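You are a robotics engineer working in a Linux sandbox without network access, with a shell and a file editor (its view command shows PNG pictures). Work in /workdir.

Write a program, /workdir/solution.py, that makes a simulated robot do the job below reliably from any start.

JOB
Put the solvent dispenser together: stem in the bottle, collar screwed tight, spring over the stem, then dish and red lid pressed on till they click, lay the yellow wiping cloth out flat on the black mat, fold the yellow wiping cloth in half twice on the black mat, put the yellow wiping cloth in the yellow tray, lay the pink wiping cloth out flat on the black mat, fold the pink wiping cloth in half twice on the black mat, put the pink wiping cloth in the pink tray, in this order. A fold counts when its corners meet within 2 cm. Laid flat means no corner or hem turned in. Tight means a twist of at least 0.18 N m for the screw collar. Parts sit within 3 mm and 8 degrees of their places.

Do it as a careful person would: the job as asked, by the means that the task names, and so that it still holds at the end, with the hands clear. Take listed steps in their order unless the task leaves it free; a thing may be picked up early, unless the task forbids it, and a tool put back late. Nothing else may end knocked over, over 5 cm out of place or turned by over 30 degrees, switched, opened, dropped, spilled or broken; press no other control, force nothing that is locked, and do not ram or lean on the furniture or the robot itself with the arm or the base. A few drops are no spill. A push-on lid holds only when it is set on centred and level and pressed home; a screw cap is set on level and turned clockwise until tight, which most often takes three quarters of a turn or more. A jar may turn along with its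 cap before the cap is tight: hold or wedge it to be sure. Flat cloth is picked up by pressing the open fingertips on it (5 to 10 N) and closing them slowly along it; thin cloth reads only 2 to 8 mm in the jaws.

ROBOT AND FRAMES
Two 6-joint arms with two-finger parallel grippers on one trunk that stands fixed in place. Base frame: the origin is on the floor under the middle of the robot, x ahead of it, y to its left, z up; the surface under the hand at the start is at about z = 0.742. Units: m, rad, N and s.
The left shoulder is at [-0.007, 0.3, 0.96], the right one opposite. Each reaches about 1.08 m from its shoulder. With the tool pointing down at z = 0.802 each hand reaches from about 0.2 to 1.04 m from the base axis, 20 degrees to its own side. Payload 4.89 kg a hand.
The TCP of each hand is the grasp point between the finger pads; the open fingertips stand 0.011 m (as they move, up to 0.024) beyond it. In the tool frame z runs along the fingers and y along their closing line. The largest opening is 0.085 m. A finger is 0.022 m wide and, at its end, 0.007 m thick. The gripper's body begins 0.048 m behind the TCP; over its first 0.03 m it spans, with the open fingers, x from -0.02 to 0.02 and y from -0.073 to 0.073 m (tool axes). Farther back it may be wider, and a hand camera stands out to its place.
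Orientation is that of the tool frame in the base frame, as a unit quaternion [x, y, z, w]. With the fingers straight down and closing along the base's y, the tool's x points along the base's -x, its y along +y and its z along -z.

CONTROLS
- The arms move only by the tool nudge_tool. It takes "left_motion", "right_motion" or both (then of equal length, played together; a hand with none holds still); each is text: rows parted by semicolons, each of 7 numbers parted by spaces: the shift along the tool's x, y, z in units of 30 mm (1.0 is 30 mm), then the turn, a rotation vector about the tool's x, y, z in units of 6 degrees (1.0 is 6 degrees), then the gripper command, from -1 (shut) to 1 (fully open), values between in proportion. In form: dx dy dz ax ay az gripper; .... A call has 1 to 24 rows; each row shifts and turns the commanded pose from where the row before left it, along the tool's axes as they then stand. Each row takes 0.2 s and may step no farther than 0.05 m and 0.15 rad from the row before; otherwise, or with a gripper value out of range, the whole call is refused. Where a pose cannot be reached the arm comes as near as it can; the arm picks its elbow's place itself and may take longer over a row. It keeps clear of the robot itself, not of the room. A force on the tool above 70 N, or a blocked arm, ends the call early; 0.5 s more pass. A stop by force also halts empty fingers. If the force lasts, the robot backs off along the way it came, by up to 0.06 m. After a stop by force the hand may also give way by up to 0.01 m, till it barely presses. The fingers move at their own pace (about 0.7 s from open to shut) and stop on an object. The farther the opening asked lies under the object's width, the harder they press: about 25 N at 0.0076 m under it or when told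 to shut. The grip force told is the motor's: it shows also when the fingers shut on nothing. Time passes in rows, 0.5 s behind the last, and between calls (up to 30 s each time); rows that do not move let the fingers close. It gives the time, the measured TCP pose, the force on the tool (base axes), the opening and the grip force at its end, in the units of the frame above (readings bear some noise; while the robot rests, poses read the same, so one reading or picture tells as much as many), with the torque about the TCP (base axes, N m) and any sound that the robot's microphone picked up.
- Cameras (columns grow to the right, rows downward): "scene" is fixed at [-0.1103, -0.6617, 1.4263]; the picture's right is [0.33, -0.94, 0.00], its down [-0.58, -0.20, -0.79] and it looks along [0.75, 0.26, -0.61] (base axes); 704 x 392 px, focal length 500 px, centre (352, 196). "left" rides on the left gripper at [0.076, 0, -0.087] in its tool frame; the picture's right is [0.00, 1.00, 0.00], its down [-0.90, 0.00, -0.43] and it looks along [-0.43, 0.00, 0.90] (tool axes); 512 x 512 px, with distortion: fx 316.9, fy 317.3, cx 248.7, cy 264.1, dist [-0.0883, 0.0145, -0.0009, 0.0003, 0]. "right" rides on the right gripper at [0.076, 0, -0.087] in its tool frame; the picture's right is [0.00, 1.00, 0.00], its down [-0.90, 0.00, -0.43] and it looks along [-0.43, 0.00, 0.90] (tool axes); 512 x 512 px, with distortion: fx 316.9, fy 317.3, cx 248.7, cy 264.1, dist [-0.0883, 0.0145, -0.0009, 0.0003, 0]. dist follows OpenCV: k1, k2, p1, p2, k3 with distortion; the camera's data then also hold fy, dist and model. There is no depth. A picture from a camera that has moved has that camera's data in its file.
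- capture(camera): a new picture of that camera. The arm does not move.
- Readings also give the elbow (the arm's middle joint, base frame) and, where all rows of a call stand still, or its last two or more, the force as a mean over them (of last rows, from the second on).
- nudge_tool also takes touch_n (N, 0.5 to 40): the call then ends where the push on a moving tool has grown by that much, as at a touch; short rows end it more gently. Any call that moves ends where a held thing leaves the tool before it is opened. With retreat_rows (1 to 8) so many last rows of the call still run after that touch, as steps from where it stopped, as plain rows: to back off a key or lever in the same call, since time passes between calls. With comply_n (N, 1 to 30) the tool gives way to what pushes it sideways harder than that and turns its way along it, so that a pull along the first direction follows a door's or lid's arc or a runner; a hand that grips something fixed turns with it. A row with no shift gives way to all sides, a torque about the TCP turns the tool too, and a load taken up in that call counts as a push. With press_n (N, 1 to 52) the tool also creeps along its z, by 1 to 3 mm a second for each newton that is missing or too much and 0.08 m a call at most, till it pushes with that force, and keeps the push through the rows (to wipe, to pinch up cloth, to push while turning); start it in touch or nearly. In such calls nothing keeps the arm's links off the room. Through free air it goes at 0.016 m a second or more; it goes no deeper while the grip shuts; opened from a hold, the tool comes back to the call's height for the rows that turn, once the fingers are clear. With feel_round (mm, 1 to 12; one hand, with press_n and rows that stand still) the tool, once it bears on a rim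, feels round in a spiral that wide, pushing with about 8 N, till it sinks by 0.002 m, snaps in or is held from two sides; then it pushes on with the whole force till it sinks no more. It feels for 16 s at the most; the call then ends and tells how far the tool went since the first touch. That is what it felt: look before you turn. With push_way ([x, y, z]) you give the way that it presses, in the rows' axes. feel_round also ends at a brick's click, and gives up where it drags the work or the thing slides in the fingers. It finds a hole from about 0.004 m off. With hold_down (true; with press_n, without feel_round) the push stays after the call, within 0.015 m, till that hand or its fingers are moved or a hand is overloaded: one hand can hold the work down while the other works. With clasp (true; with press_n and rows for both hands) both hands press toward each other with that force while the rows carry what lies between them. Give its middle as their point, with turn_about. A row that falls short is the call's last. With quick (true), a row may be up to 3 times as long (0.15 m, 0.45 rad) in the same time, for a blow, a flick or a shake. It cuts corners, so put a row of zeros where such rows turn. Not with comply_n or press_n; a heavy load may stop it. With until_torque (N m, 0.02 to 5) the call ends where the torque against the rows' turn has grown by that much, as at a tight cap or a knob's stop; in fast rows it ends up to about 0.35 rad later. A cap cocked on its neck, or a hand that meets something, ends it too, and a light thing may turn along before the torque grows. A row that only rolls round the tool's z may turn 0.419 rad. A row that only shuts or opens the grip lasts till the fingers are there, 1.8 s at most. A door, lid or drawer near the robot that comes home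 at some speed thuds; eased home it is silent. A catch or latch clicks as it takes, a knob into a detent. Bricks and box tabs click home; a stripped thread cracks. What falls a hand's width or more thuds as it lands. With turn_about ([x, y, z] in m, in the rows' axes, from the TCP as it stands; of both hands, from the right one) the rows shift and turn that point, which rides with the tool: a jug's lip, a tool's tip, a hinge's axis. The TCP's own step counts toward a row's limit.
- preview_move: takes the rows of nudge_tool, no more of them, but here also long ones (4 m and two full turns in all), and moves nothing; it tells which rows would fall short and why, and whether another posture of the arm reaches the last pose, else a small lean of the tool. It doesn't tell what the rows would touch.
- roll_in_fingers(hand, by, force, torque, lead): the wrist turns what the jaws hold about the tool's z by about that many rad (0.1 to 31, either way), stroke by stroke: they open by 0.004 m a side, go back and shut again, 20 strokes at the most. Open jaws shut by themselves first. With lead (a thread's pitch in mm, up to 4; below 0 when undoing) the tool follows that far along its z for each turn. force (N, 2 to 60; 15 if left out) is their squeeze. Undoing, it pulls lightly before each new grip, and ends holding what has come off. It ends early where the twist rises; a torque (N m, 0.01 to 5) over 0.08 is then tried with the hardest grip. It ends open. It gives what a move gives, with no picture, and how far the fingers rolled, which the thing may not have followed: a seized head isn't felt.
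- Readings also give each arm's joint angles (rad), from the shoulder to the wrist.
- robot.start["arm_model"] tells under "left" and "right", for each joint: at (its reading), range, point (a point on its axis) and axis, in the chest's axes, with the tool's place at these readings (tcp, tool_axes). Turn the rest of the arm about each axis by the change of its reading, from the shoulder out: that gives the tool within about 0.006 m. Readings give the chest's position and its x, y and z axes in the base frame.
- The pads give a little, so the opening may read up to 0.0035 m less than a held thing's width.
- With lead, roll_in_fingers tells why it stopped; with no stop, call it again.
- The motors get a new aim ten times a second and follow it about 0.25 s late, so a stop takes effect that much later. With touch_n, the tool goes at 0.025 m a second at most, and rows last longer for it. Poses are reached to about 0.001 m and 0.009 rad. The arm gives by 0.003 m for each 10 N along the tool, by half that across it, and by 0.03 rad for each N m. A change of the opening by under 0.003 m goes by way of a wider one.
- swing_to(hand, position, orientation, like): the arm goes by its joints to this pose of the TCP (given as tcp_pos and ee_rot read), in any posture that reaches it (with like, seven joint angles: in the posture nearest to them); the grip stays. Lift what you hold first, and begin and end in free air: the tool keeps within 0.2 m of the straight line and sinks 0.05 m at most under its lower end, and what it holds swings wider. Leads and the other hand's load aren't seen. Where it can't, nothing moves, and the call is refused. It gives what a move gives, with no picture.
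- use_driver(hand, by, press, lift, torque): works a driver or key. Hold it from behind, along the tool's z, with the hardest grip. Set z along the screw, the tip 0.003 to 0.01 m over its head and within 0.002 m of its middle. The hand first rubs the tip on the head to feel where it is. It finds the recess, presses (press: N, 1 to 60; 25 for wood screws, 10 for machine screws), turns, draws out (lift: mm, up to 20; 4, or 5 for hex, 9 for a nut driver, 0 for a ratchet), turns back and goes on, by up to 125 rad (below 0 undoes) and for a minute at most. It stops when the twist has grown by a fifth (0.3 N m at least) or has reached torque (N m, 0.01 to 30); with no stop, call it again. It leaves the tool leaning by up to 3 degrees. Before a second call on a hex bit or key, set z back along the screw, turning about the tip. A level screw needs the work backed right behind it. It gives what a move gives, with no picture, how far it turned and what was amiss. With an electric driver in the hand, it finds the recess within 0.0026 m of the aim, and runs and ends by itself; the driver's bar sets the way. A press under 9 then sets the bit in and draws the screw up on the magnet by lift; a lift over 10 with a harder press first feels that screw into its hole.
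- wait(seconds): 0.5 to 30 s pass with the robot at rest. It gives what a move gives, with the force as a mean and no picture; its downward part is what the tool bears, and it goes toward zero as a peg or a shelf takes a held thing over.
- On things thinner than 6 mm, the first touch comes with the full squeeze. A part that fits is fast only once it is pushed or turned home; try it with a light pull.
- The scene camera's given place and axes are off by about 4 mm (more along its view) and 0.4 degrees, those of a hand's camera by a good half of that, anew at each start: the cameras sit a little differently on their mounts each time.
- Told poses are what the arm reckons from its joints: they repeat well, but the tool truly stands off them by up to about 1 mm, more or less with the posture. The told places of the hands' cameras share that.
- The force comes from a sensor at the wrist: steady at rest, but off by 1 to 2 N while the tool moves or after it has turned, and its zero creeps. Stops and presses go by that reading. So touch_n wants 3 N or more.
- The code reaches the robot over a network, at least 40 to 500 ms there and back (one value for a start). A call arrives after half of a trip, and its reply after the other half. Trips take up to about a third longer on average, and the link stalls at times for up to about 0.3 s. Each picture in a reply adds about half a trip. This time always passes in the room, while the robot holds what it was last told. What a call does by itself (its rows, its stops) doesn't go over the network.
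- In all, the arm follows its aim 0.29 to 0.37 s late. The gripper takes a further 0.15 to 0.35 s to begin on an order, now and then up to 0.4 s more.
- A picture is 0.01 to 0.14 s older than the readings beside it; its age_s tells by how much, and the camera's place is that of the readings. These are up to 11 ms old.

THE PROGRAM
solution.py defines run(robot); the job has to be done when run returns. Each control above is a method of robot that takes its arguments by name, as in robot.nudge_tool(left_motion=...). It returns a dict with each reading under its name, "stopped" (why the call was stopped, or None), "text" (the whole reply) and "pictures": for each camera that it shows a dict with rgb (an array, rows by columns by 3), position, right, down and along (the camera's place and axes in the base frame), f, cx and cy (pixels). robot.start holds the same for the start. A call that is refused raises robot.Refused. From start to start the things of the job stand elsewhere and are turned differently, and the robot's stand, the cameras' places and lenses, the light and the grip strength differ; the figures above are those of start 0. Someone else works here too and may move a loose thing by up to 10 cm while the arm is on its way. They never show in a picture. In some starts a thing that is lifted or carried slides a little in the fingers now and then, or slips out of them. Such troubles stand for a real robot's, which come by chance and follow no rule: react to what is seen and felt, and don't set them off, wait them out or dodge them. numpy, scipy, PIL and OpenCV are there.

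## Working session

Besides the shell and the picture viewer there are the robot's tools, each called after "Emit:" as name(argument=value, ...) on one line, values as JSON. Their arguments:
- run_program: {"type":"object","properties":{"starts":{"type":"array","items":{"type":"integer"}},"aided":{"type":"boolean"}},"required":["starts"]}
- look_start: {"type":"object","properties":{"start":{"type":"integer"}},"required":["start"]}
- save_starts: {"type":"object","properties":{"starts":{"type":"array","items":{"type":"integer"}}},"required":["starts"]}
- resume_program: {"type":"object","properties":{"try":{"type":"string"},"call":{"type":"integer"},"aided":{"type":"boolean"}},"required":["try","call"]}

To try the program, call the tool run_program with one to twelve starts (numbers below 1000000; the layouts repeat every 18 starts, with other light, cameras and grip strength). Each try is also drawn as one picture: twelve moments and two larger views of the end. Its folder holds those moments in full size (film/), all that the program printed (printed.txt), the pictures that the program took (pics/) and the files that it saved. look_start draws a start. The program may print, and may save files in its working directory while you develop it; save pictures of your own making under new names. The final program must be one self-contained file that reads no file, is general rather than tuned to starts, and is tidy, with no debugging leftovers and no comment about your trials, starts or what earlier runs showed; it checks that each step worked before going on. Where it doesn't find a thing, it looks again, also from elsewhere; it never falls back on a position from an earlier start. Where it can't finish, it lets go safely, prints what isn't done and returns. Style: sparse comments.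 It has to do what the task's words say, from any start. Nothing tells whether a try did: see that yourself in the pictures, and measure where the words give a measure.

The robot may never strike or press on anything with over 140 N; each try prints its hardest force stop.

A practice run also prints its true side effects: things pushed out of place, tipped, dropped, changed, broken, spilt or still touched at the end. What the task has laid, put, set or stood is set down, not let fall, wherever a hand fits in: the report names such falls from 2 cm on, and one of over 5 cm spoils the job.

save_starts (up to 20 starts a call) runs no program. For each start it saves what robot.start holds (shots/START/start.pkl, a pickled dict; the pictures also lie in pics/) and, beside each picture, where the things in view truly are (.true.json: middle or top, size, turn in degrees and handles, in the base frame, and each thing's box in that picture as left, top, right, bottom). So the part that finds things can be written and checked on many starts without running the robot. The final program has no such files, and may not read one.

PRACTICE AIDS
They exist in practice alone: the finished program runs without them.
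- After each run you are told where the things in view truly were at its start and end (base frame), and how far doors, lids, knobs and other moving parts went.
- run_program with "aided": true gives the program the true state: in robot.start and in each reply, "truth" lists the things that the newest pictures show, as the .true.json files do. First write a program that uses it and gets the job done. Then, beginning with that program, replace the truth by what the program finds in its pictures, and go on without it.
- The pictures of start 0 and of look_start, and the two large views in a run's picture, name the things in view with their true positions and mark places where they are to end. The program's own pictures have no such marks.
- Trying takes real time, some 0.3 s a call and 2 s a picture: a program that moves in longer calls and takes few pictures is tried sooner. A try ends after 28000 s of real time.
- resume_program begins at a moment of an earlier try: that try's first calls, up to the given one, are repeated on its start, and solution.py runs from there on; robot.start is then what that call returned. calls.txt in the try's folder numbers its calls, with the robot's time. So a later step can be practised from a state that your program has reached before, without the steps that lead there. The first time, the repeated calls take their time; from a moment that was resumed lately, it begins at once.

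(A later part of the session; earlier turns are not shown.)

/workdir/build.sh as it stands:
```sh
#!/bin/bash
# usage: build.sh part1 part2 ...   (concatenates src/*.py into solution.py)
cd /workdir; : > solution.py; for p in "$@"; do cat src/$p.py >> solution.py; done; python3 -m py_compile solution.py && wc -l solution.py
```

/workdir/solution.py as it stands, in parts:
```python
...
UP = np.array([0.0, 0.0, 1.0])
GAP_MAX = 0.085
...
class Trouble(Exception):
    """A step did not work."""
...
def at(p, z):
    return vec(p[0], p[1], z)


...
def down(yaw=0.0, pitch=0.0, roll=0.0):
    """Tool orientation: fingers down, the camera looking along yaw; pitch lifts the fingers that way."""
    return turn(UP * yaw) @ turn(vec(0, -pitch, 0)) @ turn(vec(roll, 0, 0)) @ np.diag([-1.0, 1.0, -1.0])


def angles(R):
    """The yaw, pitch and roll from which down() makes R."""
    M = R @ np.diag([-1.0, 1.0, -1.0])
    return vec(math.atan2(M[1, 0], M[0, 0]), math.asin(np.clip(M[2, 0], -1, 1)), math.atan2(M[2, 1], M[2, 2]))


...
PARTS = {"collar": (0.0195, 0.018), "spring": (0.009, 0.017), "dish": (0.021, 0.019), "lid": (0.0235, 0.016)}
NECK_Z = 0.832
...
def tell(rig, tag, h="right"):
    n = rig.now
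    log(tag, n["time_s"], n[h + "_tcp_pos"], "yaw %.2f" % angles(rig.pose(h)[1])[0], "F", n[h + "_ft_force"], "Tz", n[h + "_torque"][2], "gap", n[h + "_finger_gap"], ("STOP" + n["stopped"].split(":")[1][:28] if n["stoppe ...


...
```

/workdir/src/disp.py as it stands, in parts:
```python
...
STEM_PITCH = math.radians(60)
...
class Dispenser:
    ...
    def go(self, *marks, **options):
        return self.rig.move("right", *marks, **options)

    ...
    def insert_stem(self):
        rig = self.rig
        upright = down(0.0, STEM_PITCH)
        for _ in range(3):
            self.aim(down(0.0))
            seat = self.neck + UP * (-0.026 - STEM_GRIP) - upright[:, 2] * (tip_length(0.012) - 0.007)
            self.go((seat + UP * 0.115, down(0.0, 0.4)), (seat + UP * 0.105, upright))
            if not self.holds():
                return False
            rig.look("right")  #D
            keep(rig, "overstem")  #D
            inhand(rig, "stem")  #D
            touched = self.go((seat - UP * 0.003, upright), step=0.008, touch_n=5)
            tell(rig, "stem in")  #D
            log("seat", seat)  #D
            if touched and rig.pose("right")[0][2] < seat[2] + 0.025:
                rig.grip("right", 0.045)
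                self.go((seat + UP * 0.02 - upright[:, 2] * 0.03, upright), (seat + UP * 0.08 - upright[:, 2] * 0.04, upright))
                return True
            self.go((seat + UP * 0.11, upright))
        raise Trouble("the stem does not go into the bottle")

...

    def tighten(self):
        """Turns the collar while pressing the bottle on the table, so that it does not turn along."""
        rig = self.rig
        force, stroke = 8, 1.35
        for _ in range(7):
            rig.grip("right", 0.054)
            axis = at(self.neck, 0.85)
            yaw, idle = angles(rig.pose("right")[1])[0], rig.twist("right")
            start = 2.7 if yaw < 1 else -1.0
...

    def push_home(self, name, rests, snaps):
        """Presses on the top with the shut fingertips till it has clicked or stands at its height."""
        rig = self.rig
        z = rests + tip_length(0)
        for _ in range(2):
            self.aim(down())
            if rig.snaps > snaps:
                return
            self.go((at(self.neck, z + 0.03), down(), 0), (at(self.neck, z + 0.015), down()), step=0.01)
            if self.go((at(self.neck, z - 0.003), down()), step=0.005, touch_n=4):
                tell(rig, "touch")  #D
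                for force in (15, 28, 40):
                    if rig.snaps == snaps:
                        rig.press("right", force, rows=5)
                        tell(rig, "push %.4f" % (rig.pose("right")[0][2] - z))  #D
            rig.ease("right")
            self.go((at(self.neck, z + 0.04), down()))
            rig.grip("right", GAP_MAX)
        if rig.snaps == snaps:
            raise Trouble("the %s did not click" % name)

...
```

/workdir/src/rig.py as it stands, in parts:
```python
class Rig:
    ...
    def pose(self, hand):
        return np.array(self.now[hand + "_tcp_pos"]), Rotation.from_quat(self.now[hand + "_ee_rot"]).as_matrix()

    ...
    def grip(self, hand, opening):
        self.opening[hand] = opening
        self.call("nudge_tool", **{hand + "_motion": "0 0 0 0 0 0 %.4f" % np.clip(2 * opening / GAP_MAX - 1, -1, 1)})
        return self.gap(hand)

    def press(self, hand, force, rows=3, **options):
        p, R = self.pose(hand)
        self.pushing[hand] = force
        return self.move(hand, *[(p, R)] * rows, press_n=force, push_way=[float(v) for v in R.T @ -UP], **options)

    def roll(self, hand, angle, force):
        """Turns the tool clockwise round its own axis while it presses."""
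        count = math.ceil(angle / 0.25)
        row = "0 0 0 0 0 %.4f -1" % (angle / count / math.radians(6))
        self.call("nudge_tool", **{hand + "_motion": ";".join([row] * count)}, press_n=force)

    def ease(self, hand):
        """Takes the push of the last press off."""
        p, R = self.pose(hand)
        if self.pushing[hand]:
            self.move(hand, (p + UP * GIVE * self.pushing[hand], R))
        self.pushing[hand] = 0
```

```bash
cd /workdir && cat src/x12.py src/x13.py; sed -n 1,40p src/x11.py; cat src/x4.py src/x5.py; head -5 runs/032_start1015/log.txt | cut -c1-200; grep -n "stem" runs/032_start1012/log.txt | cut -c1-160 | head; grep -n "" runs/032_start1012/calls.txt | sed -n 10,32p
```

```text
def resumed(robot):
    pics = robot.start.setdefault("pictures", {})
    if "right" not in pics:
        pics["right"] = robot.capture(camera="right")["pictures"]["right"]
    pics.setdefault("left", pics["right"])
    rig = Rig(robot)
    t = robot.capture(camera="scene")
    mat = np.array(truth(t, "black mat")["top"])
    colour = min(("yellow", "pink"), key=lambda k: norm(np.array((truth(t, k + " wiping cloth") or {"centre": [9, 9, 9]})["centre"]) - mat))
    rig.wall = mat[0] + 0.445
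    c = Cloth(rig, mat, colour, [(mat + vec(0.24, 0, 0), 0.028, 0.88)])
    t = truth(t, colour + " tray")
    c.tray = Tray(np.array([at(t["top"], 0) + heading(math.radians(t["yaw"] + 45 + 90 * k)) * 0.134 for k in range(4)]))
    return rig, mat, colour, c


def run(robot):
    rig, mat, colour, c = resumed(robot)
    o = find_cloth(rig.look("right"), colour, mat, c.tray)
    c.stow(o)
    peek_tray(c, "end")


def run(robot):
    rig = Rig(robot)
    colour = ("yellow", "pink")[variant(robot, 72) % 2]
    try:
        mat = find_the_mat(rig)
        log(colour, "mat", mat)
        rig.wall = mat[0] + 0.445
        Cloth(rig, mat, colour, [(mat + vec(0.24, 0, 0), 0.028, 0.88), (mat + vec(0.24, 0.1, 0), 0.015, POST_Z)]).put_away()
        log("DONE", rig.now["time_s"])
    except Trouble as t:
        log("FAILED", t)


def corners_now(c, tag):
    t = truth(c.rig.now, c.colour + " wiping cloth")
    if not t: return log("  ?", tag)
    C = np.array(t["own_corners"])
    log("  %-8s" % tag, np.round(1000 * (C[[1, 0, 3]] - C[2])).astype(int).tolist(), "K", np.round(C[2], 3).tolist(), "top", t["top_z"], "open", t["lies_open"], "gap", c.rig.gap("right"))


def peek(c, target, tag="peek"):
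    v = c.rig.look("left")
    u = v.project(target).astype(int)
    n = int(317 * 0.11 / norm(v.pos - target))
    save(tag, cv2.resize(cv2.getRectSubPix(v.rgb, (2 * n, 2 * n), (int(u[0]), int(u[1])))[::-1, ::-1], (300, 300), interpolation=cv2.INTER_CUBIC))


def scoop2(c, edge, into, o, rolls, travel, force, out=0.006):
    rig = c.rig
    yaw = wrap(2 * (bearing(into) - math.pi / 2) + 0.4) / 2 - 0.2

    def pose(k, z):
        roll, opening = rolls[0] + (rolls[1] - rolls[0]) * k, o * (1 - k)
        R = lean(down(yaw), into, roll)
        y = R[:, 1] * np.sign(R[:, 1] @ into)
        pad = at(edge + into * (travel * k - out), z + 0.007 * math.sin(roll))
        return pad + y * opening / 2 - R[:, 2] * tip_length(opening), R, opening

    p, R, _ = pose(0, MAT_Z)
    rig.move("right", (p + UP * 0.07, R, o), (p + UP * 0.02, R))
    rig.move("right", (p - UP * 0.004, R), step=0.005, touch_n=5)
    z = MAT_Z + rig.pose("right")[0][2] - p[2]
    corners_now(c, "touch %.1f" % (1000 * (z - MAT_Z)))
    for shares in ((0, 0, 0.17, 0.33, 0.5), (0.67, 0.83, 1, 1, 1)):
        rig.move("right", *[pose(k, z) for k in shares], press_n=force)
        z += rig.pose("right")[0][2] - pose(shares[-1], z)[0][2]
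        corners_now(c, "scoop")
    return yaw


def transfer(c, o, name, high=None, drag=0.06):


def run(robot):
    rig = Rig(robot)
    try:
        Dispenser(rig, find_the_mat(rig)).assemble()
        log("DONE")
    except Trouble as t:
        log("TROUBLE", t)

def run(robot):
    rig = Rig(robot)
    rig.opening["right"] = 0; rig.pushing["right"] = 8
    rig.ease("right")
    axis = at(rig.pose("right")[0], 0.8495)
    for stroke in range(3):
        rig.grip("right", 0.054)
        rig.move("right", (axis, down(2.7)), swing=0.4)
        rig.grip("right", 0)
        rig.press("right", 18); things(rig, "bottle", "collar")
        for k in range(3):
            p, R = rig.pose("right")
            rig.move("right", (p, down(0.9 - 1.8 * k)), swing=0.25, press_n=18); things(rig, "bottle", "collar")
        rig.ease("right")
mat [0.5495, -0.3868, 0.742]
wall 0.442
calib [0.7893, -0.385, -0.0007, 0.0005, 0.0052] [0.0, -0.0001, -0.0001, 0.0001, 0.0001, 0.0, -0.0, 0.0]
picked stem 30.7 [0.8082, -0.1762, 0.7709] yaw 0.02 F [-0.3, -0.3, -0.1] Tz -0.01 gap 0.0203  
picked stem 54.2 [0.4722, -0.4421, 0.7751] yaw -1.45 F [-0.2, -0.1, 0.3] Tz -0.01 gap 0.0121  
4:picked stem 25.0 [0.7664, -0.3161, 0.7726] yaw 1.58 F [0.2, 0.3, 0.2] Tz 0.01 gap 0.012  
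5:inhand stem [0.043, -0.0, 0.0375] 89
7:inhand stem [0.0429, -0.0006, 0.0373] 7
8:stem in 34.7 [0.7749, -0.4845, 0.9442] yaw -0.00 F [0.5, 0.3, 0.5] Tz -0.03 gap 0.012 STOP the force on the tool chang 
11:inhand stem [0.0428, 0.0001, 0.0366] 7
12:stem in 42.5 [0.7752, -0.4843, 0.9442] yaw -0.00 F [0.6, 0.0, 1.6] Tz -0.01 gap 0.012 STOP the force on the tool chang 
15:inhand stem [0.0436, -0.0, 0.037] 9
16:stem in 50.4 [0.7745, -0.484, 0.9439] yaw -0.01 F [1.0, 0.1, 0.2] Tz -0.01 gap 0.012 STOP the force on the tool chang 
18:FAILED the stem does not go into the bottle 51.5
10:10 16.7 s capture
11:11 17.9 s nudge_tool
12:12 18.0 s capture
13:13 19.3 s nudge_tool
14:14 19.4 s capture
15:15 21.6 s nudge_tool
16:16 23.5 s nudge_tool
17:17 25.0 s nudge_tool
18:18 25.1 s capture
19:19 26.7 s nudge_tool
20:20 30.0 s nudge_tool
21:21 30.1 s capture
22:22 32.6 s nudge_tool
23:23 32.7 s capture
24:24 34.7 s nudge_tool
25:25 35.6 s nudge_tool
26:26 37.9 s nudge_tool
27:27 38.0 s capture
28:28 40.4 s nudge_tool
29:29 40.5 s capture
30:30 42.5 s nudge_tool
31:31 43.4 s nudge_tool
32:32 45.7 s nudge_tool
```

```bash
cd /workdir && python3 - <<'EOF'
import re
s=open('src/disp.py').read()
a=s.index("    def tighten(self):"); b=s.index("    def push_home(")
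s=s[:a]+'''    def wind(self, opening, force, stroke, enough):
        """Turns the collar through one sweep of the wrist, gripped or under the fingertips; true if its twist got that high."""
        rig = self.rig
        rig.grip("right", 0.054)
        axis = at(self.neck, 0.872 if opening else 0.85)
        yaw, idle = angles(rig.pose("right")[1])[0], rig.twist("right")
        start = 2.7 if yaw < 1 else -1.0
        self.go((axis + UP * 0.006, down(yaw)), (axis + UP * 0.006, down(start)))
        self.go((axis, down(start)))
        idle = np.polyfit((yaw, start), (idle, rig.twist("right")), 1)
        if abs(rig.grip("right", opening) - (opening or 2 * PARTS["collar"][0])) > 0.004:
            raise Trouble("the collar is not on the bottle")
        if opening and not self.go((at(axis, 0.857), down(start)), step=0.003, touch_n=5):
            raise Trouble("the collar is not on the bottle")
        # The push holds the bottle on the table, so that it does not turn along.
        rig.press("right", force)
        tell(rig, "press")  #D
        yaw, twist = start, 0.0
        while yaw - stroke > -2.75 and twist < enough:
            rig.roll("right", stroke, force)
            yaw = angles(rig.pose("right")[1])[0]
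            twist = rig.twist("right") - np.polyval(idle, yaw)
            tell(rig, "turn %.2f" % twist)  #D
            force = min(force + 4 * (twist > 0.1), 44)
        self.neck = at(rig.pose("right")[0], NECK_Z)
        rig.ease("right")
        return twist >= enough

    def tighten(self):
        any(self.wind(0, 8, 1.35, 0.1) for _ in range(4))
        if not any(self.wind(0.024, 22, 0.45, 0.26) for _ in range(3)):
            raise Trouble("the collar could not be screwed tight")

'''+s[b:]
s=s.replace('''        upright = down(0.0, STEM_PITCH)
        for _ in range(3):
''','''        for slant in (0, 0.12, 0, -0.12, 0.22):
            upright = down(0.0, STEM_PITCH + slant)
''')
open('src/disp.py','w').write(s)
s=open('src/rig.py').read()
s=s.replace('''        row = "0 0 0 0 0 %.4f -1" % (angle / count / math.radians(6))''','''        row = "0 0 0 0 0 %.4f %.4f" % (angle / count / math.radians(6), 2 * self.opening[hand] / GAP_MAX - 1)''')
open('src/rig.py','w').write(s)
EOF
cp solution.py sol_032.py; ./build.sh base see rig dbg disp x4
```

```text
1073 solution.py
```

Emit:
run_program(starts=[1012,1015,1021,1022], aided=true)

```text
start 1012: the program ran to its end; ended at 193 s after 132 calls; force stops 0; side effects: none; picture: runs/033_start1012/film.png
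truly, at the start (base frame, m): pump stem middle [0.768, -0.37, 0.754], turned -179.0 degrees; bronze spring middle [0.719, -0.361, 0.75], turned 130.0 degrees; screw collar middle [0.637, -0.442, 0.751], turned -100.0 degrees; steel dish middle [0.887, -0.528, 0.749], turned 13.0 degrees; red dust lid middle [0.823, -0.197, 0.748], turned 14.0 degrees; yellow wiping cloth middle [0.468, -0.192, 0.756], its own corners [[0.394, -0.116, 0.741], [0.417, -0.226, 0.741], [0.43, -0.264, 0.757], [0.573, -0.108, 0.741]], 33% lying open; black mat top [0.55, -0.485, 0.742], turned -90.0 degrees; yellow tray top [0.485, -0.78, 0.744], turned -88.0 degrees; pink wiping cloth middle [0.743, -0.138, 0.76], its own corners [[0.732, -0.13, 0.741], [0.76, -0.225, 0.777], [0.708, -0.154, 0.793], [0.781, -0.042, 0.741]], 27% lying open; pink tray top [0.742, -0.774, 0.744], turned -82.0 degrees; brass thumb nut middle [0.557, 0.017, 0.748], turned -90.0 degrees; mist hood middle [0.557, 0.078, 0.765], turned -90.0 degrees; brass thumb nut middle [0.495, 0.017, 0.748], turned -90.0 degrees; mist hood middle [0.495, 0.078, 0.765], turned -90.0 degrees; red link plug middle [0.62, 0.08, 0.752], turned -90.0 degrees; blue battery cell middle [0.7, 0.014, 0.753], turned -90.0 degrees
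truly, at the end (base frame, m): pump stem middle [0.792, -0.486, 0.807], turned -29.0 degrees; bronze spring middle [0.792, -0.485, 0.846], turned 131.0 degrees; screw collar middle [0.792, -0.486, 0.829], turned 129.0 degrees; steel dish middle [0.792, -0.486, 0.866], turned -1.0 degrees; red dust lid middle [0.792, -0.486, 0.871], turned 33.0 degrees; yellow wiping cloth middle [0.468, -0.192, 0.756], its own corners [[0.394, -0.116, 0.741], [0.417, -0.226, 0.741], [0.43, -0.264, 0.757], [0.573, -0.108, 0.741]], 33% lying open; black mat top [0.55, -0.485, 0.742], turned -90.0 degrees; yellow tray top [0.485, -0.78, 0.744], turned -88.0 degrees; pink wiping cloth middle [0.743, -0.138, 0.76], its own corners [[0.732, -0.13, 0.741], [0.761, -0.223, 0.776], [0.708, -0.154, 0.793], [0.781, -0.042, 0.741]], 27% lying open; pink tray top [0.742, -0.774, 0.744], turned -82.0 degrees; dispenser bottle middle [0.792, -0.486, 0.786], turned 150.0 degrees; mist hood middle [0.495, 0.14, 0.765], turned -90.0 degrees; mist hood middle [0.495, 0.078, 0.765], turned -90.0 degrees; mist hood middle [0.557, 0.14, 0.765], turned -90.0 degrees; pink tray middle [0.742, -0.774, 0.755], turned -82.0 degrees; mist hood middle [0.557, 0.078, 0.765], turned -90.0 degrees

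start 1015: the program ran to its end; ended at 260 s after 144 calls; force stops 0; side effects: none; picture: runs/033_start1015/film.png
truly, at the start (base frame, m): pump stem middle [0.819, -0.176, 0.751], turned -89.0 degrees; bronze spring middle [0.937, -0.271, 0.748], turned -88.0 degrees; screw collar middle [0.836, -0.568, 0.749], turned -179.0 degrees; steel dish middle [0.587, -0.328, 0.751], turned -18.0 degrees; red dust lid middle [0.935, -0.39, 0.748], turned 40.0 degrees; yellow wiping cloth middle [0.448, -0.085, 0.755], its own corners [[0.398, 0.0, 0.742], [0.382, -0.102, 0.741], [0.391, -0.149, 0.75], [0.576, -0.036, 0.741]], 34% lying open; black mat top [0.55, -0.385, 0.742], turned -90.0 degrees; yellow tray top [0.466, -0.68, 0.744], turned -90.0 degrees; pink wiping cloth middle [0.708, -0.101, 0.761], its own corners [[0.684, -0.092, 0.741], [0.714, -0.183, 0.764], [0.733, -0.14, 0.775], [0.756, 0.001, 0.741]], 27% lying open; pink tray top [0.697, -0.685, 0.744], turned -86.0 degrees; brass thumb nut middle [0.557, 0.117, 0.748], turned -90.0 degrees; brass thumb nut middle [0.495, 0.117, 0.748], turned -90.0 degrees; mist hood middle [0.557, 0.178, 0.765], turned -90.0 degrees; mist hood middle [0.495, 0.178, 0.765], turned -90.0 degrees; blue battery cell middle [0.7, 0.114, 0.753], turned -90.0 degrees; red link plug middle [0.62, 0.18, 0.752], turned -90.0 degrees
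truly, at the end (base frame, m): pump stem middle [0.791, -0.387, 0.807], turned 68.0 degrees; bronze spring middle [0.791, -0.386, 0.846], turned -88.0 degrees; screw collar middle [0.791, -0.386, 0.829], turned -179.0 degrees; steel dish middle [0.791, -0.387, 0.866], turned -18.0 degrees; red dust lid middle [0.792, -0.387, 0.872], turned 55.0 degrees; yellow wiping cloth middle [0.448, -0.085, 0.755], its own corners [[0.398, 0.0, 0.742], [0.382, -0.102, 0.741], [0.391, -0.149, 0.75], [0.576, -0.036, 0.741]], 34% lying open; black mat top [0.55, -0.385, 0.742], turned -90.0 degrees; yellow tray top [0.466, -0.68, 0.744], turned -90.0 degrees; pink wiping cloth middle [0.708, -0.101, 0.761], its own corners [[0.684, -0.092, 0.741], [0.714, -0.183, 0.764], [0.733, -0.14, 0.775], [0.756, 0.001, 0.741]], 27% lying open; pink tray top [0.697, -0.685, 0.744], turned -86.0 degrees; dispenser bottle middle [0.791, -0.386, 0.786], turned -93.0 degrees; mist hood middle [0.495, 0.24, 0.765], turned -90.0 degrees; mist hood middle [0.495, 0.178, 0.765], turned -90.0 degrees; mist hood middle [0.557, 0.24, 0.765], turned -90.0 degrees; mist hood middle [0.557, 0.178, 0.765], turned -90.0 degrees; brass thumb nut middle [0.495, 0.117, 0.748], turned -90.0 degrees

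start 1021: the program ran to its end; ended at 348 s after 177 calls; force stops 0; side effects: none; picture: runs/033_start1021/film.png
truly, at the start (base frame, m): pump stem middle [0.886, -0.233, 0.751], turned 169.0 degrees; bronze spring middle [0.777, -0.287, 0.748], turned -23.0 degrees; screw collar middle [0.829, -0.593, 0.749], turned -56.0 degrees; steel dish middle [0.874, -0.338, 0.749], turned 174.0 degrees; red dust lid middle [0.926, -0.456, 0.748], turned 153.0 degrees; yellow wiping cloth middle [0.513, -0.213, 0.756], its own corners [[0.465, -0.128, 0.746], [0.452, -0.229, 0.741], [0.46, -0.273, 0.749], [0.643, -0.163, 0.741]], 34% lying open; black mat top [0.55, -0.485, 0.742], turned -90.0 degrees; yellow tray top [0.485, -0.771, 0.744], turned -93.0 degrees; pink wiping cloth middle [0.765, -0.183, 0.762], its own corners [[0.783, -0.186, 0.746], [0.797, -0.268, 0.764], [0.741, -0.188, 0.799], [0.791, -0.073, 0.741]], 27% lying open; pink tray top [0.731, -0.778, 0.744], turned -83.0 degrees; brass thumb nut middle [0.495, 0.017, 0.748], turned -90.0 degrees; mist hood middle [0.495, 0.078, 0.765], turned -90.0 degrees; brass thumb nut middle [0.557, 0.017, 0.748], turned -90.0 degrees; mist hood middle [0.557, 0.078, 0.765], turned -90.0 degrees; mist hood middle [0.495, 0.14, 0.765], turned -90.0 degrees; mist hood middle [0.557, 0.14, 0.765], turned -90.0 degrees
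truly, at the end (base frame, m): pump stem middle [0.829, -0.498, 0.807], turned -176.0 degrees; screw collar middle [0.829, -0.498, 0.829], turned -4.0 degrees; steel dish middle [0.829, -0.498, 0.866], turned 174.0 degrees; red dust lid middle [0.829, -0.498, 0.871], turned 169.0 degrees; yellow wiping cloth middle [0.513, -0.213, 0.756], its own corners [[0.465, -0.128, 0.746], [0.452, -0.229, 0.741], [0.46, -0.273, 0.749], [0.643, -0.163, 0.741]], 34% lying open; black mat top [0.55, -0.485, 0.742], turned -90.0 degrees; yellow tray top [0.485, -0.771, 0.744], turned -93.0 degrees; pink wiping cloth middle [0.765, -0.183, 0.762], its own corners [[0.783, -0.186, 0.746], [0.797, -0.268, 0.764], [0.741, -0.188, 0.799], [0.791, -0.073, 0.741]], 27% lying open; pink tray top [0.731, -0.778, 0.744], turned -83.0 degrees; dispenser bottle middle [0.829, -0.498, 0.786], turned -21.0 degrees; mist hood middle [0.495, 0.14, 0.765], turned -90.0 degrees; mist hood middle [0.495, 0.078, 0.765], turned -90.0 degrees; mist hood middle [0.557, 0.14, 0.765], turned -90.0 degrees; pink tray middle [0.731, -0.778, 0.755], turned -83.0 degrees; mist hood middle [0.557, 0.078, 0.765], turned -90.0 degrees; brass thumb nut middle [0.495, 0.017, 0.748], turned -90.0 degrees

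start 1022: the program ran to its end; ended at 275 s after 154 calls; force stops 0; side effects: none; picture: runs/033_start1022/film.png
truly, at the start (base frame, m): pump stem middle [0.914, -0.482, 0.751], turned 78.0 degrees; bronze spring middle [0.821, -0.152, 0.748], turned -155.0 degrees; screw collar middle [0.81, -0.49, 0.749], turned -11.0 degrees; steel dish middle [0.67, -0.419, 0.751], turned 97.0 degrees; red dust lid middle [0.903, -0.339, 0.748], turned 122.0 degrees; yellow wiping cloth middle [0.486, -0.076, 0.756], its own corners [[0.433, 0.012, 0.741], [0.424, -0.098, 0.741], [0.433, -0.153, 0.741], [0.613, -0.033, 0.741]], 34% lying open; black mat top [0.55, -0.385, 0.742], turned -90.0 degrees; yellow tray top [0.473, -0.68, 0.744], turned -88.0 degrees; pink wiping cloth middle [0.791, -0.041, 0.759], its own corners [[0.775, -0.026, 0.741], [0.786, -0.127, 0.765], [0.745, -0.029, 0.79], [0.856, 0.05, 0.741]], 29% lying open; pink tray top [0.74, -0.693, 0.744], turned -90.0 degrees; brass thumb nut middle [0.557, 0.117, 0.748], turned -90.0 degrees; brass thumb nut middle [0.495, 0.117, 0.748], turned -90.0 degrees; mist hood middle [0.557, 0.178, 0.765], turned -90.0 degrees; mist hood middle [0.495, 0.178, 0.765], turned -90.0 degrees; blue battery cell middle [0.7, 0.114, 0.753], turned -90.0 degrees; red link plug middle [0.62, 0.18, 0.752], turned -90.0 degrees
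truly, at the end (base frame, m): pump stem middle [0.795, -0.373, 0.807], turned 3.0 degrees; bronze spring middle [0.795, -0.373, 0.846], turned -79.0 degrees; screw collar middle [0.795, -0.373, 0.829], turned -119.0 degrees; steel dish middle [0.795, -0.373, 0.866], turned 97.0 degrees; red dust lid middle [0.795, -0.373, 0.871], turned 17.0 degrees; yellow wiping cloth middle [0.486, -0.076, 0.756], its own corners [[0.433, 0.012, 0.741], [0.424, -0.098, 0.741], [0.433, -0.153, 0.741], [0.613, -0.033, 0.741]], 34% lying open; black mat top [0.55, -0.385, 0.742], turned -90.0 degrees; yellow tray top [0.473, -0.68, 0.744], turned -88.0 degrees; pink wiping cloth middle [0.791, -0.041, 0.759], its own corners [[0.775, -0.026, 0.741], [0.786, -0.127, 0.765], [0.745, -0.029, 0.79], [0.856, 0.05, 0.741]], 29% lying open; pink tray top [0.74, -0.693, 0.744], turned -90.0 degrees; dispenser bottle middle [0.795, -0.373, 0.786], turned 176.0 degrees; mist hood middle [0.495, 0.24, 0.765], turned -90.0 degrees; mist hood middle [0.495, 0.178, 0.765], turned -90.0 degrees; mist hood middle [0.557, 0.24, 0.765], turned -90.0 degrees; mist hood middle [0.557, 0.178, 0.765], turned -90.0 degrees; brass thumb nut middle [0.495, 0.117, 0.748], turned -90.0 degrees
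```

```bash
cd /workdir; for s in 1012 1015 1021 1022; do echo == $s; grep  "^press\|^turn \|TROUBLE\|DONE\|LOST\|stem in" runs/033_start$s/log.txt | cut -c1-130 | awk '{print $1,$2,$3,$4,$5,$6,$8,$10,$11,$12,$13,$14,$15}' | tail -32; done
```

```text
== 1012
stem in 34.4 [0.7754, -0.4842, 0.9447] 0.00 [0.4, -0.4, 0.3] Tz 0.05 gap
stem in 45.7 [0.7743, -0.4844, 0.8613] -0.00 [-0.2, -0.5, 1.3] Tz 0.07 gap
press 72.2 [0.7907, -0.4842, 0.8506] yaw F 2.2, 8.6] Tz -0.03 gap 0.0376
turn 0.02 74.1 [0.7907, -0.4845, 0.85] 1.35 [1.8, 2.3, 7.6] Tz 0.0 gap
turn 0.04 76.0 [0.7911, -0.4846, 0.8495] 0.00 [0.2, 1.3, 7.7] Tz 0.03 gap
turn 0.03 78.0 [0.7912, -0.4849, 0.8489] -1.35 [-1.4, -0.1, 6.2] Tz 0.03 gap
turn 0.04 79.8 [0.7912, -0.4847, 0.8481] -2.70 [-3.1, -1.2, 6.9] Tz 0.05 gap
press 90.3 [0.7908, -0.4851, 0.8499] yaw F 3.1, 8.7] Tz -0.04 gap 0.0389
turn 0.02 92.2 [0.7913, -0.4851, 0.8492] 1.35 [1.6, 0.7, 5.7] Tz 0.01 gap
turn 0.02 94.1 [0.7915, -0.4858, 0.8485] -0.00 [0.1, -1.4, 7.1] Tz 0.02 gap
turn 0.04 96.0 [0.7914, -0.4863, 0.8478] -1.35 [-1.6, -3.2, 7.5] Tz 0.05 gap
turn 0.03 97.9 [0.7913, -0.4859, 0.8473] -2.70 [-2.2, -2.6, 7.3] Tz 0.04 gap
press 108.1 [0.7913, -0.4861, 0.8504] yaw F 2.8, 9.1] Tz -0.04 gap 0.0389
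turn 0.02 110.0 [0.7916, -0.4864, 0.8495] 1.35 [0.5, 1.3, 7.4] Tz 0.01 gap
turn 0.06 111.9 [0.7918, -0.4863, 0.8492] -0.00 [-0.5, 0.8, 5.5] Tz 0.06 gap
turn 0.15 113.8 [0.7916, -0.4864, 0.8483] -1.35 [-0.7, -1.5, 5.6] Tz 0.16 gap
press 124.3 [0.7922, -0.4863, 0.8619] yaw F 1.1, 21.4] Tz 0.0 gap 0.0244
turn 0.28 125.6 [0.7931, -0.4877, 0.862] 2.26 [-2.3, -2.5, 22.2] Tz 0.26 gap
DONE            
== 1015
stem in 69.5 [0.7745, -0.3852, 0.8644] 0.00 [0.4, 0.5, 0.8] Tz -0.03 gap
press 127.4 [0.7902, -0.3849, 0.8497] yaw F 0.0, 9.1] Tz -0.01 gap 0.038
turn 0.02 129.5 [0.7906, -0.3844, 0.8494] 1.35 [0.3, 0.5, 7.4] Tz 0.01 gap
turn 0.06 131.7 [0.7904, -0.384, 0.8486] -0.00 [-1.2, 0.6, 6.8] Tz 0.02 gap
turn 0.09 134.1 [0.7909, -0.3844, 0.8475] -1.36 [0.7, 1.2, 5.8] Tz 0.02 gap
turn 0.11 136.3 [0.7912, -0.3846, 0.8469] -2.71 [0.7, 1.6, 7.5] Tz 0.01 gap
press 149.7 [0.7924, -0.3846, 0.8643] yaw F 1.5, 20.8] Tz -0.02 gap 0.0252
turn 0.01 151.2 [0.7922, -0.3849, 0.8641] 2.25 [-1.2, -0.2, 20.9] Tz 0.01 gap
turn 0.04 152.6 [0.7924, -0.3848, 0.8638] 1.80 [-2.3, -1.5, 21.9] Tz 0.04 gap
turn 0.02 153.9 [0.7919, -0.3849, 0.8637] 1.35 [-2.4, -1.0, 21.3] Tz 0.02 gap
turn 0.06 155.3 [0.7922, -0.385, 0.8634] 0.90 [-3.9, -0.5, 20.4] Tz 0.05 gap
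turn 0.02 156.6 [0.7919, -0.3847, 0.8632] 0.45 [-3.7, -0.6, 21.0] Tz 0.01 gap
turn 0.05 158.0 [0.7923, -0.3843, 0.863] 0.00 [-4.1, 1.6, 21.7] Tz 0.04 gap
turn 0.06 159.3 [0.7924, -0.3844, 0.8628] -0.45 [-3.1, 2.1, 20.9] Tz 0.05 gap
turn 0.01 160.6 [0.7928, -0.3843, 0.8625] -0.90 [-2.3, 1.8, 21.1] Tz 0.0 gap
turn 0.02 162.0 [0.793, -0.3844, 0.8623] -1.35 [-1.8, 2.1, 19.9] Tz 0.01 gap
turn 0.04 163.3 [0.7932, -0.3843, 0.8621] -1.80 [-1.2, 1.8, 21.6] Tz 0.02 gap
turn 0.04 164.7 [0.7931, -0.3842, 0.8619] -2.24 [0.6, 2.2, 20.0] Tz 0.02 gap
turn 0.04 166.0 [0.7938, -0.3848, 0.8615] -2.70 [0.8, 1.4, 21.3] Tz 0.02 gap
press 179.8 [0.7942, -0.3847, 0.8617] yaw F 0.6, 21.4] Tz -0.02 gap 0.0248
turn 0.06 181.2 [0.7949, -0.3848, 0.8615] 2.25 [-3.3, 0.3, 21.6] Tz 0.05 gap
turn 0.06 182.5 [0.795, -0.385, 0.8613] 1.80 [-2.7, -1.0, 22.6] Tz 0.05 gap
turn 0.05 183.9 [0.795, -0.385, 0.8611] 1.35 [-2.2, -1.1, 21.4] Tz 0.04 gap
turn 0.09 185.2 [0.7949, -0.3852, 0.8609] 0.90 [-3.2, -1.7, 20.4] Tz 0.08 gap
turn 0.04 186.7 [0.7962, -0.3854, 0.8608] 0.46 [0.7, -0.8, 18.5] Tz 0.03 gap
turn 0.13 188.0 [0.7979, -0.3863, 0.861] 0.01 [6.0, -3.5, 20.5] Tz 0.12 gap
turn 0.30 189.4 [0.7969, -0.3881, 0.8607] -0.44 [2.4, -8.2, 25.5] Tz 0.29 gap
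DONE            
== 1021
press 167.1 [0.792, -0.4839, 0.8621] yaw F 0.6, 20.7] Tz -0.01 gap 0.0252
turn 0.13 168.7 [0.7928, -0.4851, 0.8622] 2.26 [-3.0, 0.3, 22.7] Tz 0.24 gap
turn 0.09 170.3 [0.7926, -0.4866, 0.8622] 1.81 [-2.3, -4.1, 26.0] Tz 0.18 gap
turn -0.11 171.8 [0.7932, -0.4874, 0.8624] 1.54 [-0.3, 0.6, 2.4] Tz -0.04 gap
turn 0.01 173.4 [0.7928, -0.4885, 0.8623] 1.10 [-4.9, -2.0, 22.6] Tz 0.06 gap
turn -0.06 175.7 [0.7917, -0.4874, 0.8616] 0.64 [-8.7, 3.1, 25.2] Tz -0.04 gap
turn 0.09 177.3 [0.7933, -0.4858, 0.8616] 0.20 [-4.9, 6.2, 26.3] Tz 0.08 gap
turn -0.08 179.6 [0.7946, -0.4861, 0.8611] -0.25 [-3.6, 7.6, 25.6] Tz -0.12 gap
turn -0.19 181.2 [0.795, -0.4858, 0.8623] -0.51 [-2.4, 5.7, 4.8] Tz -0.24 gap
turn -0.07 182.7 [0.7969, -0.4869, 0.8621] -0.95 [-0.6, 6.1, 21.7] Tz -0.15 gap
turn -0.16 185.1 [0.7967, -0.4862, 0.8613] -1.40 [-3.0, 8.9, 24.0] Tz -0.26 gap
turn -0.21 186.8 [0.7977, -0.484, 0.8618] -1.76 [-4.6, 9.6, 4.2] Tz -0.33 gap
turn -0.10 188.3 [0.8002, -0.4842, 0.8617] -2.20 [-1.0, 12.5, 20.1] Tz -0.25 gap
turn -0.24 190.0 [0.8026, -0.4859, 0.8628] -2.60 [-2.7, 11.5, 5.3] Tz -0.41 gap
press 204.6 [0.8024, -0.4864, 0.8618] yaw F 0.6, 20.6] Tz -0.03 gap 0.0256
turn 0.08 206.9 [0.8037, -0.4882, 0.8621] 2.25 [-0.3, -3.1, 19.9] Tz 0.05 gap
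turn 0.26 208.4 [0.8031, -0.4881, 0.8622] 1.80 [-0.8, -2.8, 22.1] Tz 0.19 gap
turn 0.04 210.3 [0.8038, -0.4881, 0.8628] 1.36 [-2.0, 2.0, 2.4] Tz -0.06 gap
turn 0.21 211.8 [0.8036, -0.4896, 0.8622] 0.92 [-4.9, 0.9, 21.6] Tz 0.08 gap
turn 0.22 213.3 [0.8025, -0.4883, 0.8619] 0.47 [-8.8, 3.5, 30.6] Tz 0.06 gap
turn 0.06 215.9 [0.8037, -0.4867, 0.8625] 0.02 [-3.3, 5.9, 6.3] Tz -0.14 gap
turn 0.16 217.4 [0.8043, -0.4862, 0.8621] -0.42 [-6.5, 9.4, 26.8] Tz -0.07 gap
turn 0.00 219.1 [0.8063, -0.4837, 0.862] -0.84 [-3.5, 7.9, 5.4] Tz -0.26 gap
turn 0.09 220.7 [0.8088, -0.481, 0.8618] -1.29 [-2.3, 14.8, 25.8] Tz -0.2 gap
turn -0.02 222.4 [0.8118, -0.4813, 0.8622] -1.65 [-2.7, 10.7, 5.5] Tz -0.34 gap
turn 0.01 223.9 [0.8152, -0.481, 0.8626] -2.09 [1.3, 11.8, 25.5] Tz -0.34 gap
turn -0.06 225.6 [0.8181, -0.482, 0.8631] -2.46 [-2.7, 11.8, 5.7] Tz -0.44 gap
press 240.3 [0.8187, -0.4815, 0.8619] yaw F 2.5, 22.5] Tz 0.03 gap 0.0252
turn 0.21 241.9 [0.8197, -0.4798, 0.8618] 2.26 [-0.8, 6.6, 19.3] Tz 0.17 gap
turn 0.24 243.4 [0.8215, -0.48, 0.8615] 1.81 [2.8, 6.0, 24.3] Tz 0.17 gap
turn 0.28 244.9 [0.8233, -0.4797, 0.8616] 1.36 [6.1, 7.3, 29.0] Tz 0.17 gap
DONE            
== 1022
stem in 65.2 [0.7745, -0.385, 0.8629] 0.01 [0.2, 0.3, 1.0] Tz 0.01 gap
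press 102.6 [0.7904, -0.385, 0.8502] yaw F -5.6, 8.4] Tz -0.01 gap 0.038
turn 0.02 104.8 [0.7908, -0.3848, 0.8496] 1.35 [0.6, -3.5, 5.1] Tz 0.02 gap
turn 0.04 107.0 [0.7912, -0.3851, 0.8489] 0.00 [0.1, -0.4, 7.6] Tz 0.04 gap
turn 0.05 109.3 [0.7912, -0.3852, 0.8482] -1.35 [-1.6, 2.1, 7.0] Tz 0.05 gap
turn 0.04 111.5 [0.7907, -0.385, 0.8475] -2.70 [-2.4, 4.8, 6.6] Tz 0.05 gap
press 123.9 [0.7906, -0.3848, 0.85] yaw F -4.6, 8.6] Tz -0.02 gap 0.0389
turn 0.04 126.1 [0.7912, -0.3844, 0.8495] 1.35 [-0.7, -2.8, 7.8] Tz 0.03 gap
turn 0.03 128.3 [0.7908, -0.3848, 0.849] 0.00 [0.1, -0.6, 5.6] Tz 0.03 gap
turn 0.02 130.5 [0.791, -0.3855, 0.8482] -1.35 [-2.2, 1.0, 6.4] Tz 0.04 gap
turn 0.02 132.7 [0.7906, -0.3852, 0.8474] -2.70 [-2.6, 4.4, 6.5] Tz 0.05 gap
press 145.1 [0.7907, -0.3851, 0.8502] yaw F -4.7, 7.8] Tz -0.01 gap 0.0389
turn 0.04 147.3 [0.7908, -0.385, 0.8497] 1.36 [1.0, -3.5, 5.7] Tz 0.03 gap
turn 0.11 149.5 [0.7906, -0.385, 0.8488] 0.00 [-0.1, -0.6, 6.4] Tz 0.11 gap
press 161.6 [0.791, -0.3849, 0.8609] yaw F 0.0, 21.5] Tz 0.01 gap 0.0245
turn 0.18 163.0 [0.7926, -0.3872, 0.8612] 2.26 [-0.6, -5.1, 20.8] Tz 0.16 gap
turn 0.19 164.4 [0.792, -0.3884, 0.8613] 1.80 [-2.2, -7.2, 25.5] Tz 0.18 gap
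turn 0.21 165.8 [0.791, -0.3892, 0.8616] 1.36 [-5.2, -7.6, 30.6] Tz 0.2 gap
turn 0.24 167.2 [0.7888, -0.3854, 0.8611] 0.91 [-12.6, 0.4, 34.1] Tz 0.23 gap
turn 0.26 168.5 [0.7905, -0.3827, 0.8606] 0.46 [-9.4, 8.6, 35.5] Tz 0.26 gap
DONE            
```

```bash
cd /workdir && awk '$1>120 && $1<192' runs/033_start1021/trace.txt | cut -c1-230
```

```text
121.8 r n15 [0.7906, -0.4839, 0.8558] [2.7, 0.0, 0.0] F [1.3, -5.5, -2.1] Tz 0.13 gap 0.0544 0.0   
123.1 r n1 [0.7906, -0.4838, 0.8497] [2.7, 0.0, 0.0] F [1.3, -5.2, -1.6] Tz 0.15 gap 0.054 0.0   
125.5 r n1 [0.7905, -0.484, 0.85] [2.7, 0.0, -0.0] F [1.3, -5.7, -2.1] Tz 0.14 gap 0.0384 20.6   
127.2 r n3 [0.7908, -0.4841, 0.8493] [2.7, -0.0, -0.0] F [-0.7, -5.4, 8.2] Tz 0.17 gap 0.038 20.3 {'press_n': 8}  
129.5 r n6 [0.7907, -0.4844, 0.8483] [1.36, -0.0, -0.0] F [0.2, -3.7, 8.2] Tz 0.12 gap 0.038 20.8 {'press_n': 8}  
131.8 r n6 [0.7908, -0.4841, 0.8477] [-0.0, 0.0, -0.0] F [-1.6, 1.0, 7.3] Tz 0.01 gap 0.038 20.7 {'press_n': np.int64(8)}  
134.1 r n6 [0.7912, -0.4841, 0.847] [-1.35, 0.0, 0.0] F [-0.9, 3.2, 7.7] Tz -0.06 gap 0.038 20.8 {'press_n': np.int64(8)}  
136.4 r n6 [0.7911, -0.4839, 0.8461] [-2.7, -0.0, 0.0] F [-0.7, 5.3, 7.1] Tz -0.15 gap 0.038 20.8 {'press_n': np.int64(8)}  
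137.7 r n1 [0.7913, -0.484, 0.8461] [-2.7, -0.0, 0.0] F [-0.9, 5.8, 3.2] Tz -0.17 gap 0.038 20.6   
139.5 r n1 [0.7902, -0.4838, 0.8455] [-2.7, -0.0, 0.0] F [-1.6, 6.1, 0.5] Tz -0.17 gap 0.0544 0.0   
143.6 r n15 [0.7918, -0.4838, 0.8564] [2.7, -0.0, -0.01] F [1.0, -6.0, -1.4] Tz 0.13 gap 0.0544 0.0   
144.9 r n1 [0.7904, -0.4847, 0.8495] [2.7, 0.01, 0.01] F [1.7, -6.1, -2.2] Tz 0.14 gap 0.0544 0.1   
147.4 r n1 [0.7905, -0.4845, 0.8496] [2.7, 0.01, 0.01] F [1.6, -6.1, -2.2] Tz 0.12 gap 0.0384 20.5   
149.2 r n3 [0.7913, -0.484, 0.8493] [2.7, 0.0, 0.0] F [-1.3, -5.8, 10.1] Tz 0.12 gap 0.0384 21.1 {'press_n': 8}  
151.6 r n6 [0.7914, -0.4841, 0.848] [1.35, 0.0, -0.0] F [1.0, -3.9, 7.9] Tz 0.13 gap 0.0384 20.3 {'press_n': 8}  
153.9 r n6 [0.7912, -0.4846, 0.846] [0.01, -0.0, -0.0] F [-0.2, 1.1, 8.0] Tz 0.1 gap 0.0376 18.7 {'press_n': np.int64(8)}  
155.2 r n1 [0.7912, -0.4846, 0.846] [0.0, -0.0, -0.0] F [0.0, 0.2, 3.0] Tz -0.01 gap 0.0376 19.2   
157.0 r n1 [0.7909, -0.4843, 0.8445] [0.0, -0.0, -0.0] F [0.1, 0.4, -0.7] Tz -0.02 gap 0.054 0.1   
159.7 r n8 [0.7911, -0.4846, 0.8783] [2.7, 0.0, -0.0] F [1.6, -5.5, -2.1] Tz 0.14 gap 0.054 0.0   
161.1 r n1 [0.7909, -0.4848, 0.8719] [2.7, -0.0, 0.0] F [1.4, -6.0, -1.1] Tz 0.14 gap 0.054 0.1   
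163.0 r n1 [0.7909, -0.4848, 0.872] [2.7, -0.0, 0.0] F [2.0, -5.5, -1.1] Tz 0.15 gap 0.024 0.1   
165.4 r n6 [0.7916, -0.484, 0.8624] [2.7, -0.0, 0.0] F [0.0, -0.3, 0.5] Tz -0.01 gap 0.024 0.3 {'touch_n': 5}  the force on the tool changed by as much as  
167.1 r n3 [0.792, -0.4839, 0.8621] [2.7, -0.0, 0.0] F [-4.2, 0.6, 20.7] Tz -0.01 gap 0.0252 1.3 {'press_n': 22}  
168.7 r n2 [0.7928, -0.4851, 0.8622] [2.26, -0.0, 0.0] F [-3.0, 0.3, 22.7] Tz 0.24 gap 0.0252 2.5 {'press_n': 22}  
170.3 r n2 [0.7926, -0.4866, 0.8622] [1.81, -0.0, -0.0] F [-2.3, -4.1, 26.0] Tz 0.18 gap 0.026 3.4 {'press_n': np.int64(26)}  
171.8 r n2 [0.7932, -0.4874, 0.8624] [1.54, -0.01, -0.0] F [-0.3, 0.6, 2.4] Tz -0.04 gap 0.0244 0.2 {'press_n': np.int64(26)}  the held thing left the tool; the commanded  
173.4 r n2 [0.7928, -0.4885, 0.8623] [1.1, -0.01, -0.0] F [-4.9, -2.0, 22.6] Tz 0.06 gap 0.0252 2.5 {'press_n': np.int64(26)}  
175.7 r n2 [0.7917, -0.4874, 0.8616] [0.64, -0.0, -0.0] F [-8.7, 3.1, 25.2] Tz -0.04 gap 0.0268 4.5 {'press_n': np.int64(26)}  
177.3 r n2 [0.7933, -0.4858, 0.8616] [0.2, 0.01, -0.0] F [-4.9, 6.2, 26.3] Tz 0.08 gap 0.0268 5.0 {'press_n': np.int64(26)}  
179.6 r n2 [0.7946, -0.4861, 0.8611] [-0.25, 0.01, 0.01] F [-3.6, 7.6, 25.6] Tz -0.12 gap 0.028 6.8 {'press_n': np.int64(26)}  
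181.2 r n2 [0.795, -0.4858, 0.8623] [-0.51, 0.01, 0.01] F [-2.4, 5.7, 4.8] Tz -0.24 gap 0.0236 1.5 {'press_n': np.int64(26)}  the held thing left the tool; the commanded  
182.7 r n2 [0.7969, -0.4869, 0.8621] [-0.95, 0.01, 0.01] F [-0.6, 6.1, 21.7] Tz -0.15 gap 0.0252 2.7 {'press_n': np.int64(26)}  
185.1 r n2 [0.7967, -0.4862, 0.8613] [-1.4, 0.0, 0.02] F [-3.0, 8.9, 24.0] Tz -0.26 gap 0.026 4.1 {'press_n': np.int64(26)}  
186.8 r n2 [0.7977, -0.484, 0.8618] [-1.76, -0.01, 0.03] F [-4.6, 9.6, 4.2] Tz -0.33 gap 0.0244 1.7 {'press_n': np.int64(26)}  the held thing left the tool; the commanded  
188.3 r n2 [0.8002, -0.4842, 0.8617] [-2.2, -0.02, 0.04] F [-1.0, 12.5, 20.1] Tz -0.25 gap 0.0256 4.5 {'press_n': np.int64(26)}  
190.0 r n2 [0.8026, -0.4859, 0.8628] [-2.6, -0.04, 0.04] F [-2.7, 11.5, 5.3] Tz -0.41 gap 0.0244 1.0 {'press_n': np.int64(26)}  the held thing left the tool; the commanded  
191.3 r n1 [0.8025, -0.4861, 0.8684] [-2.6, -0.04, 0.04] F [-3.5, 11.1, 1.9] Tz -0.38 gap 0.0236 0.4   
```

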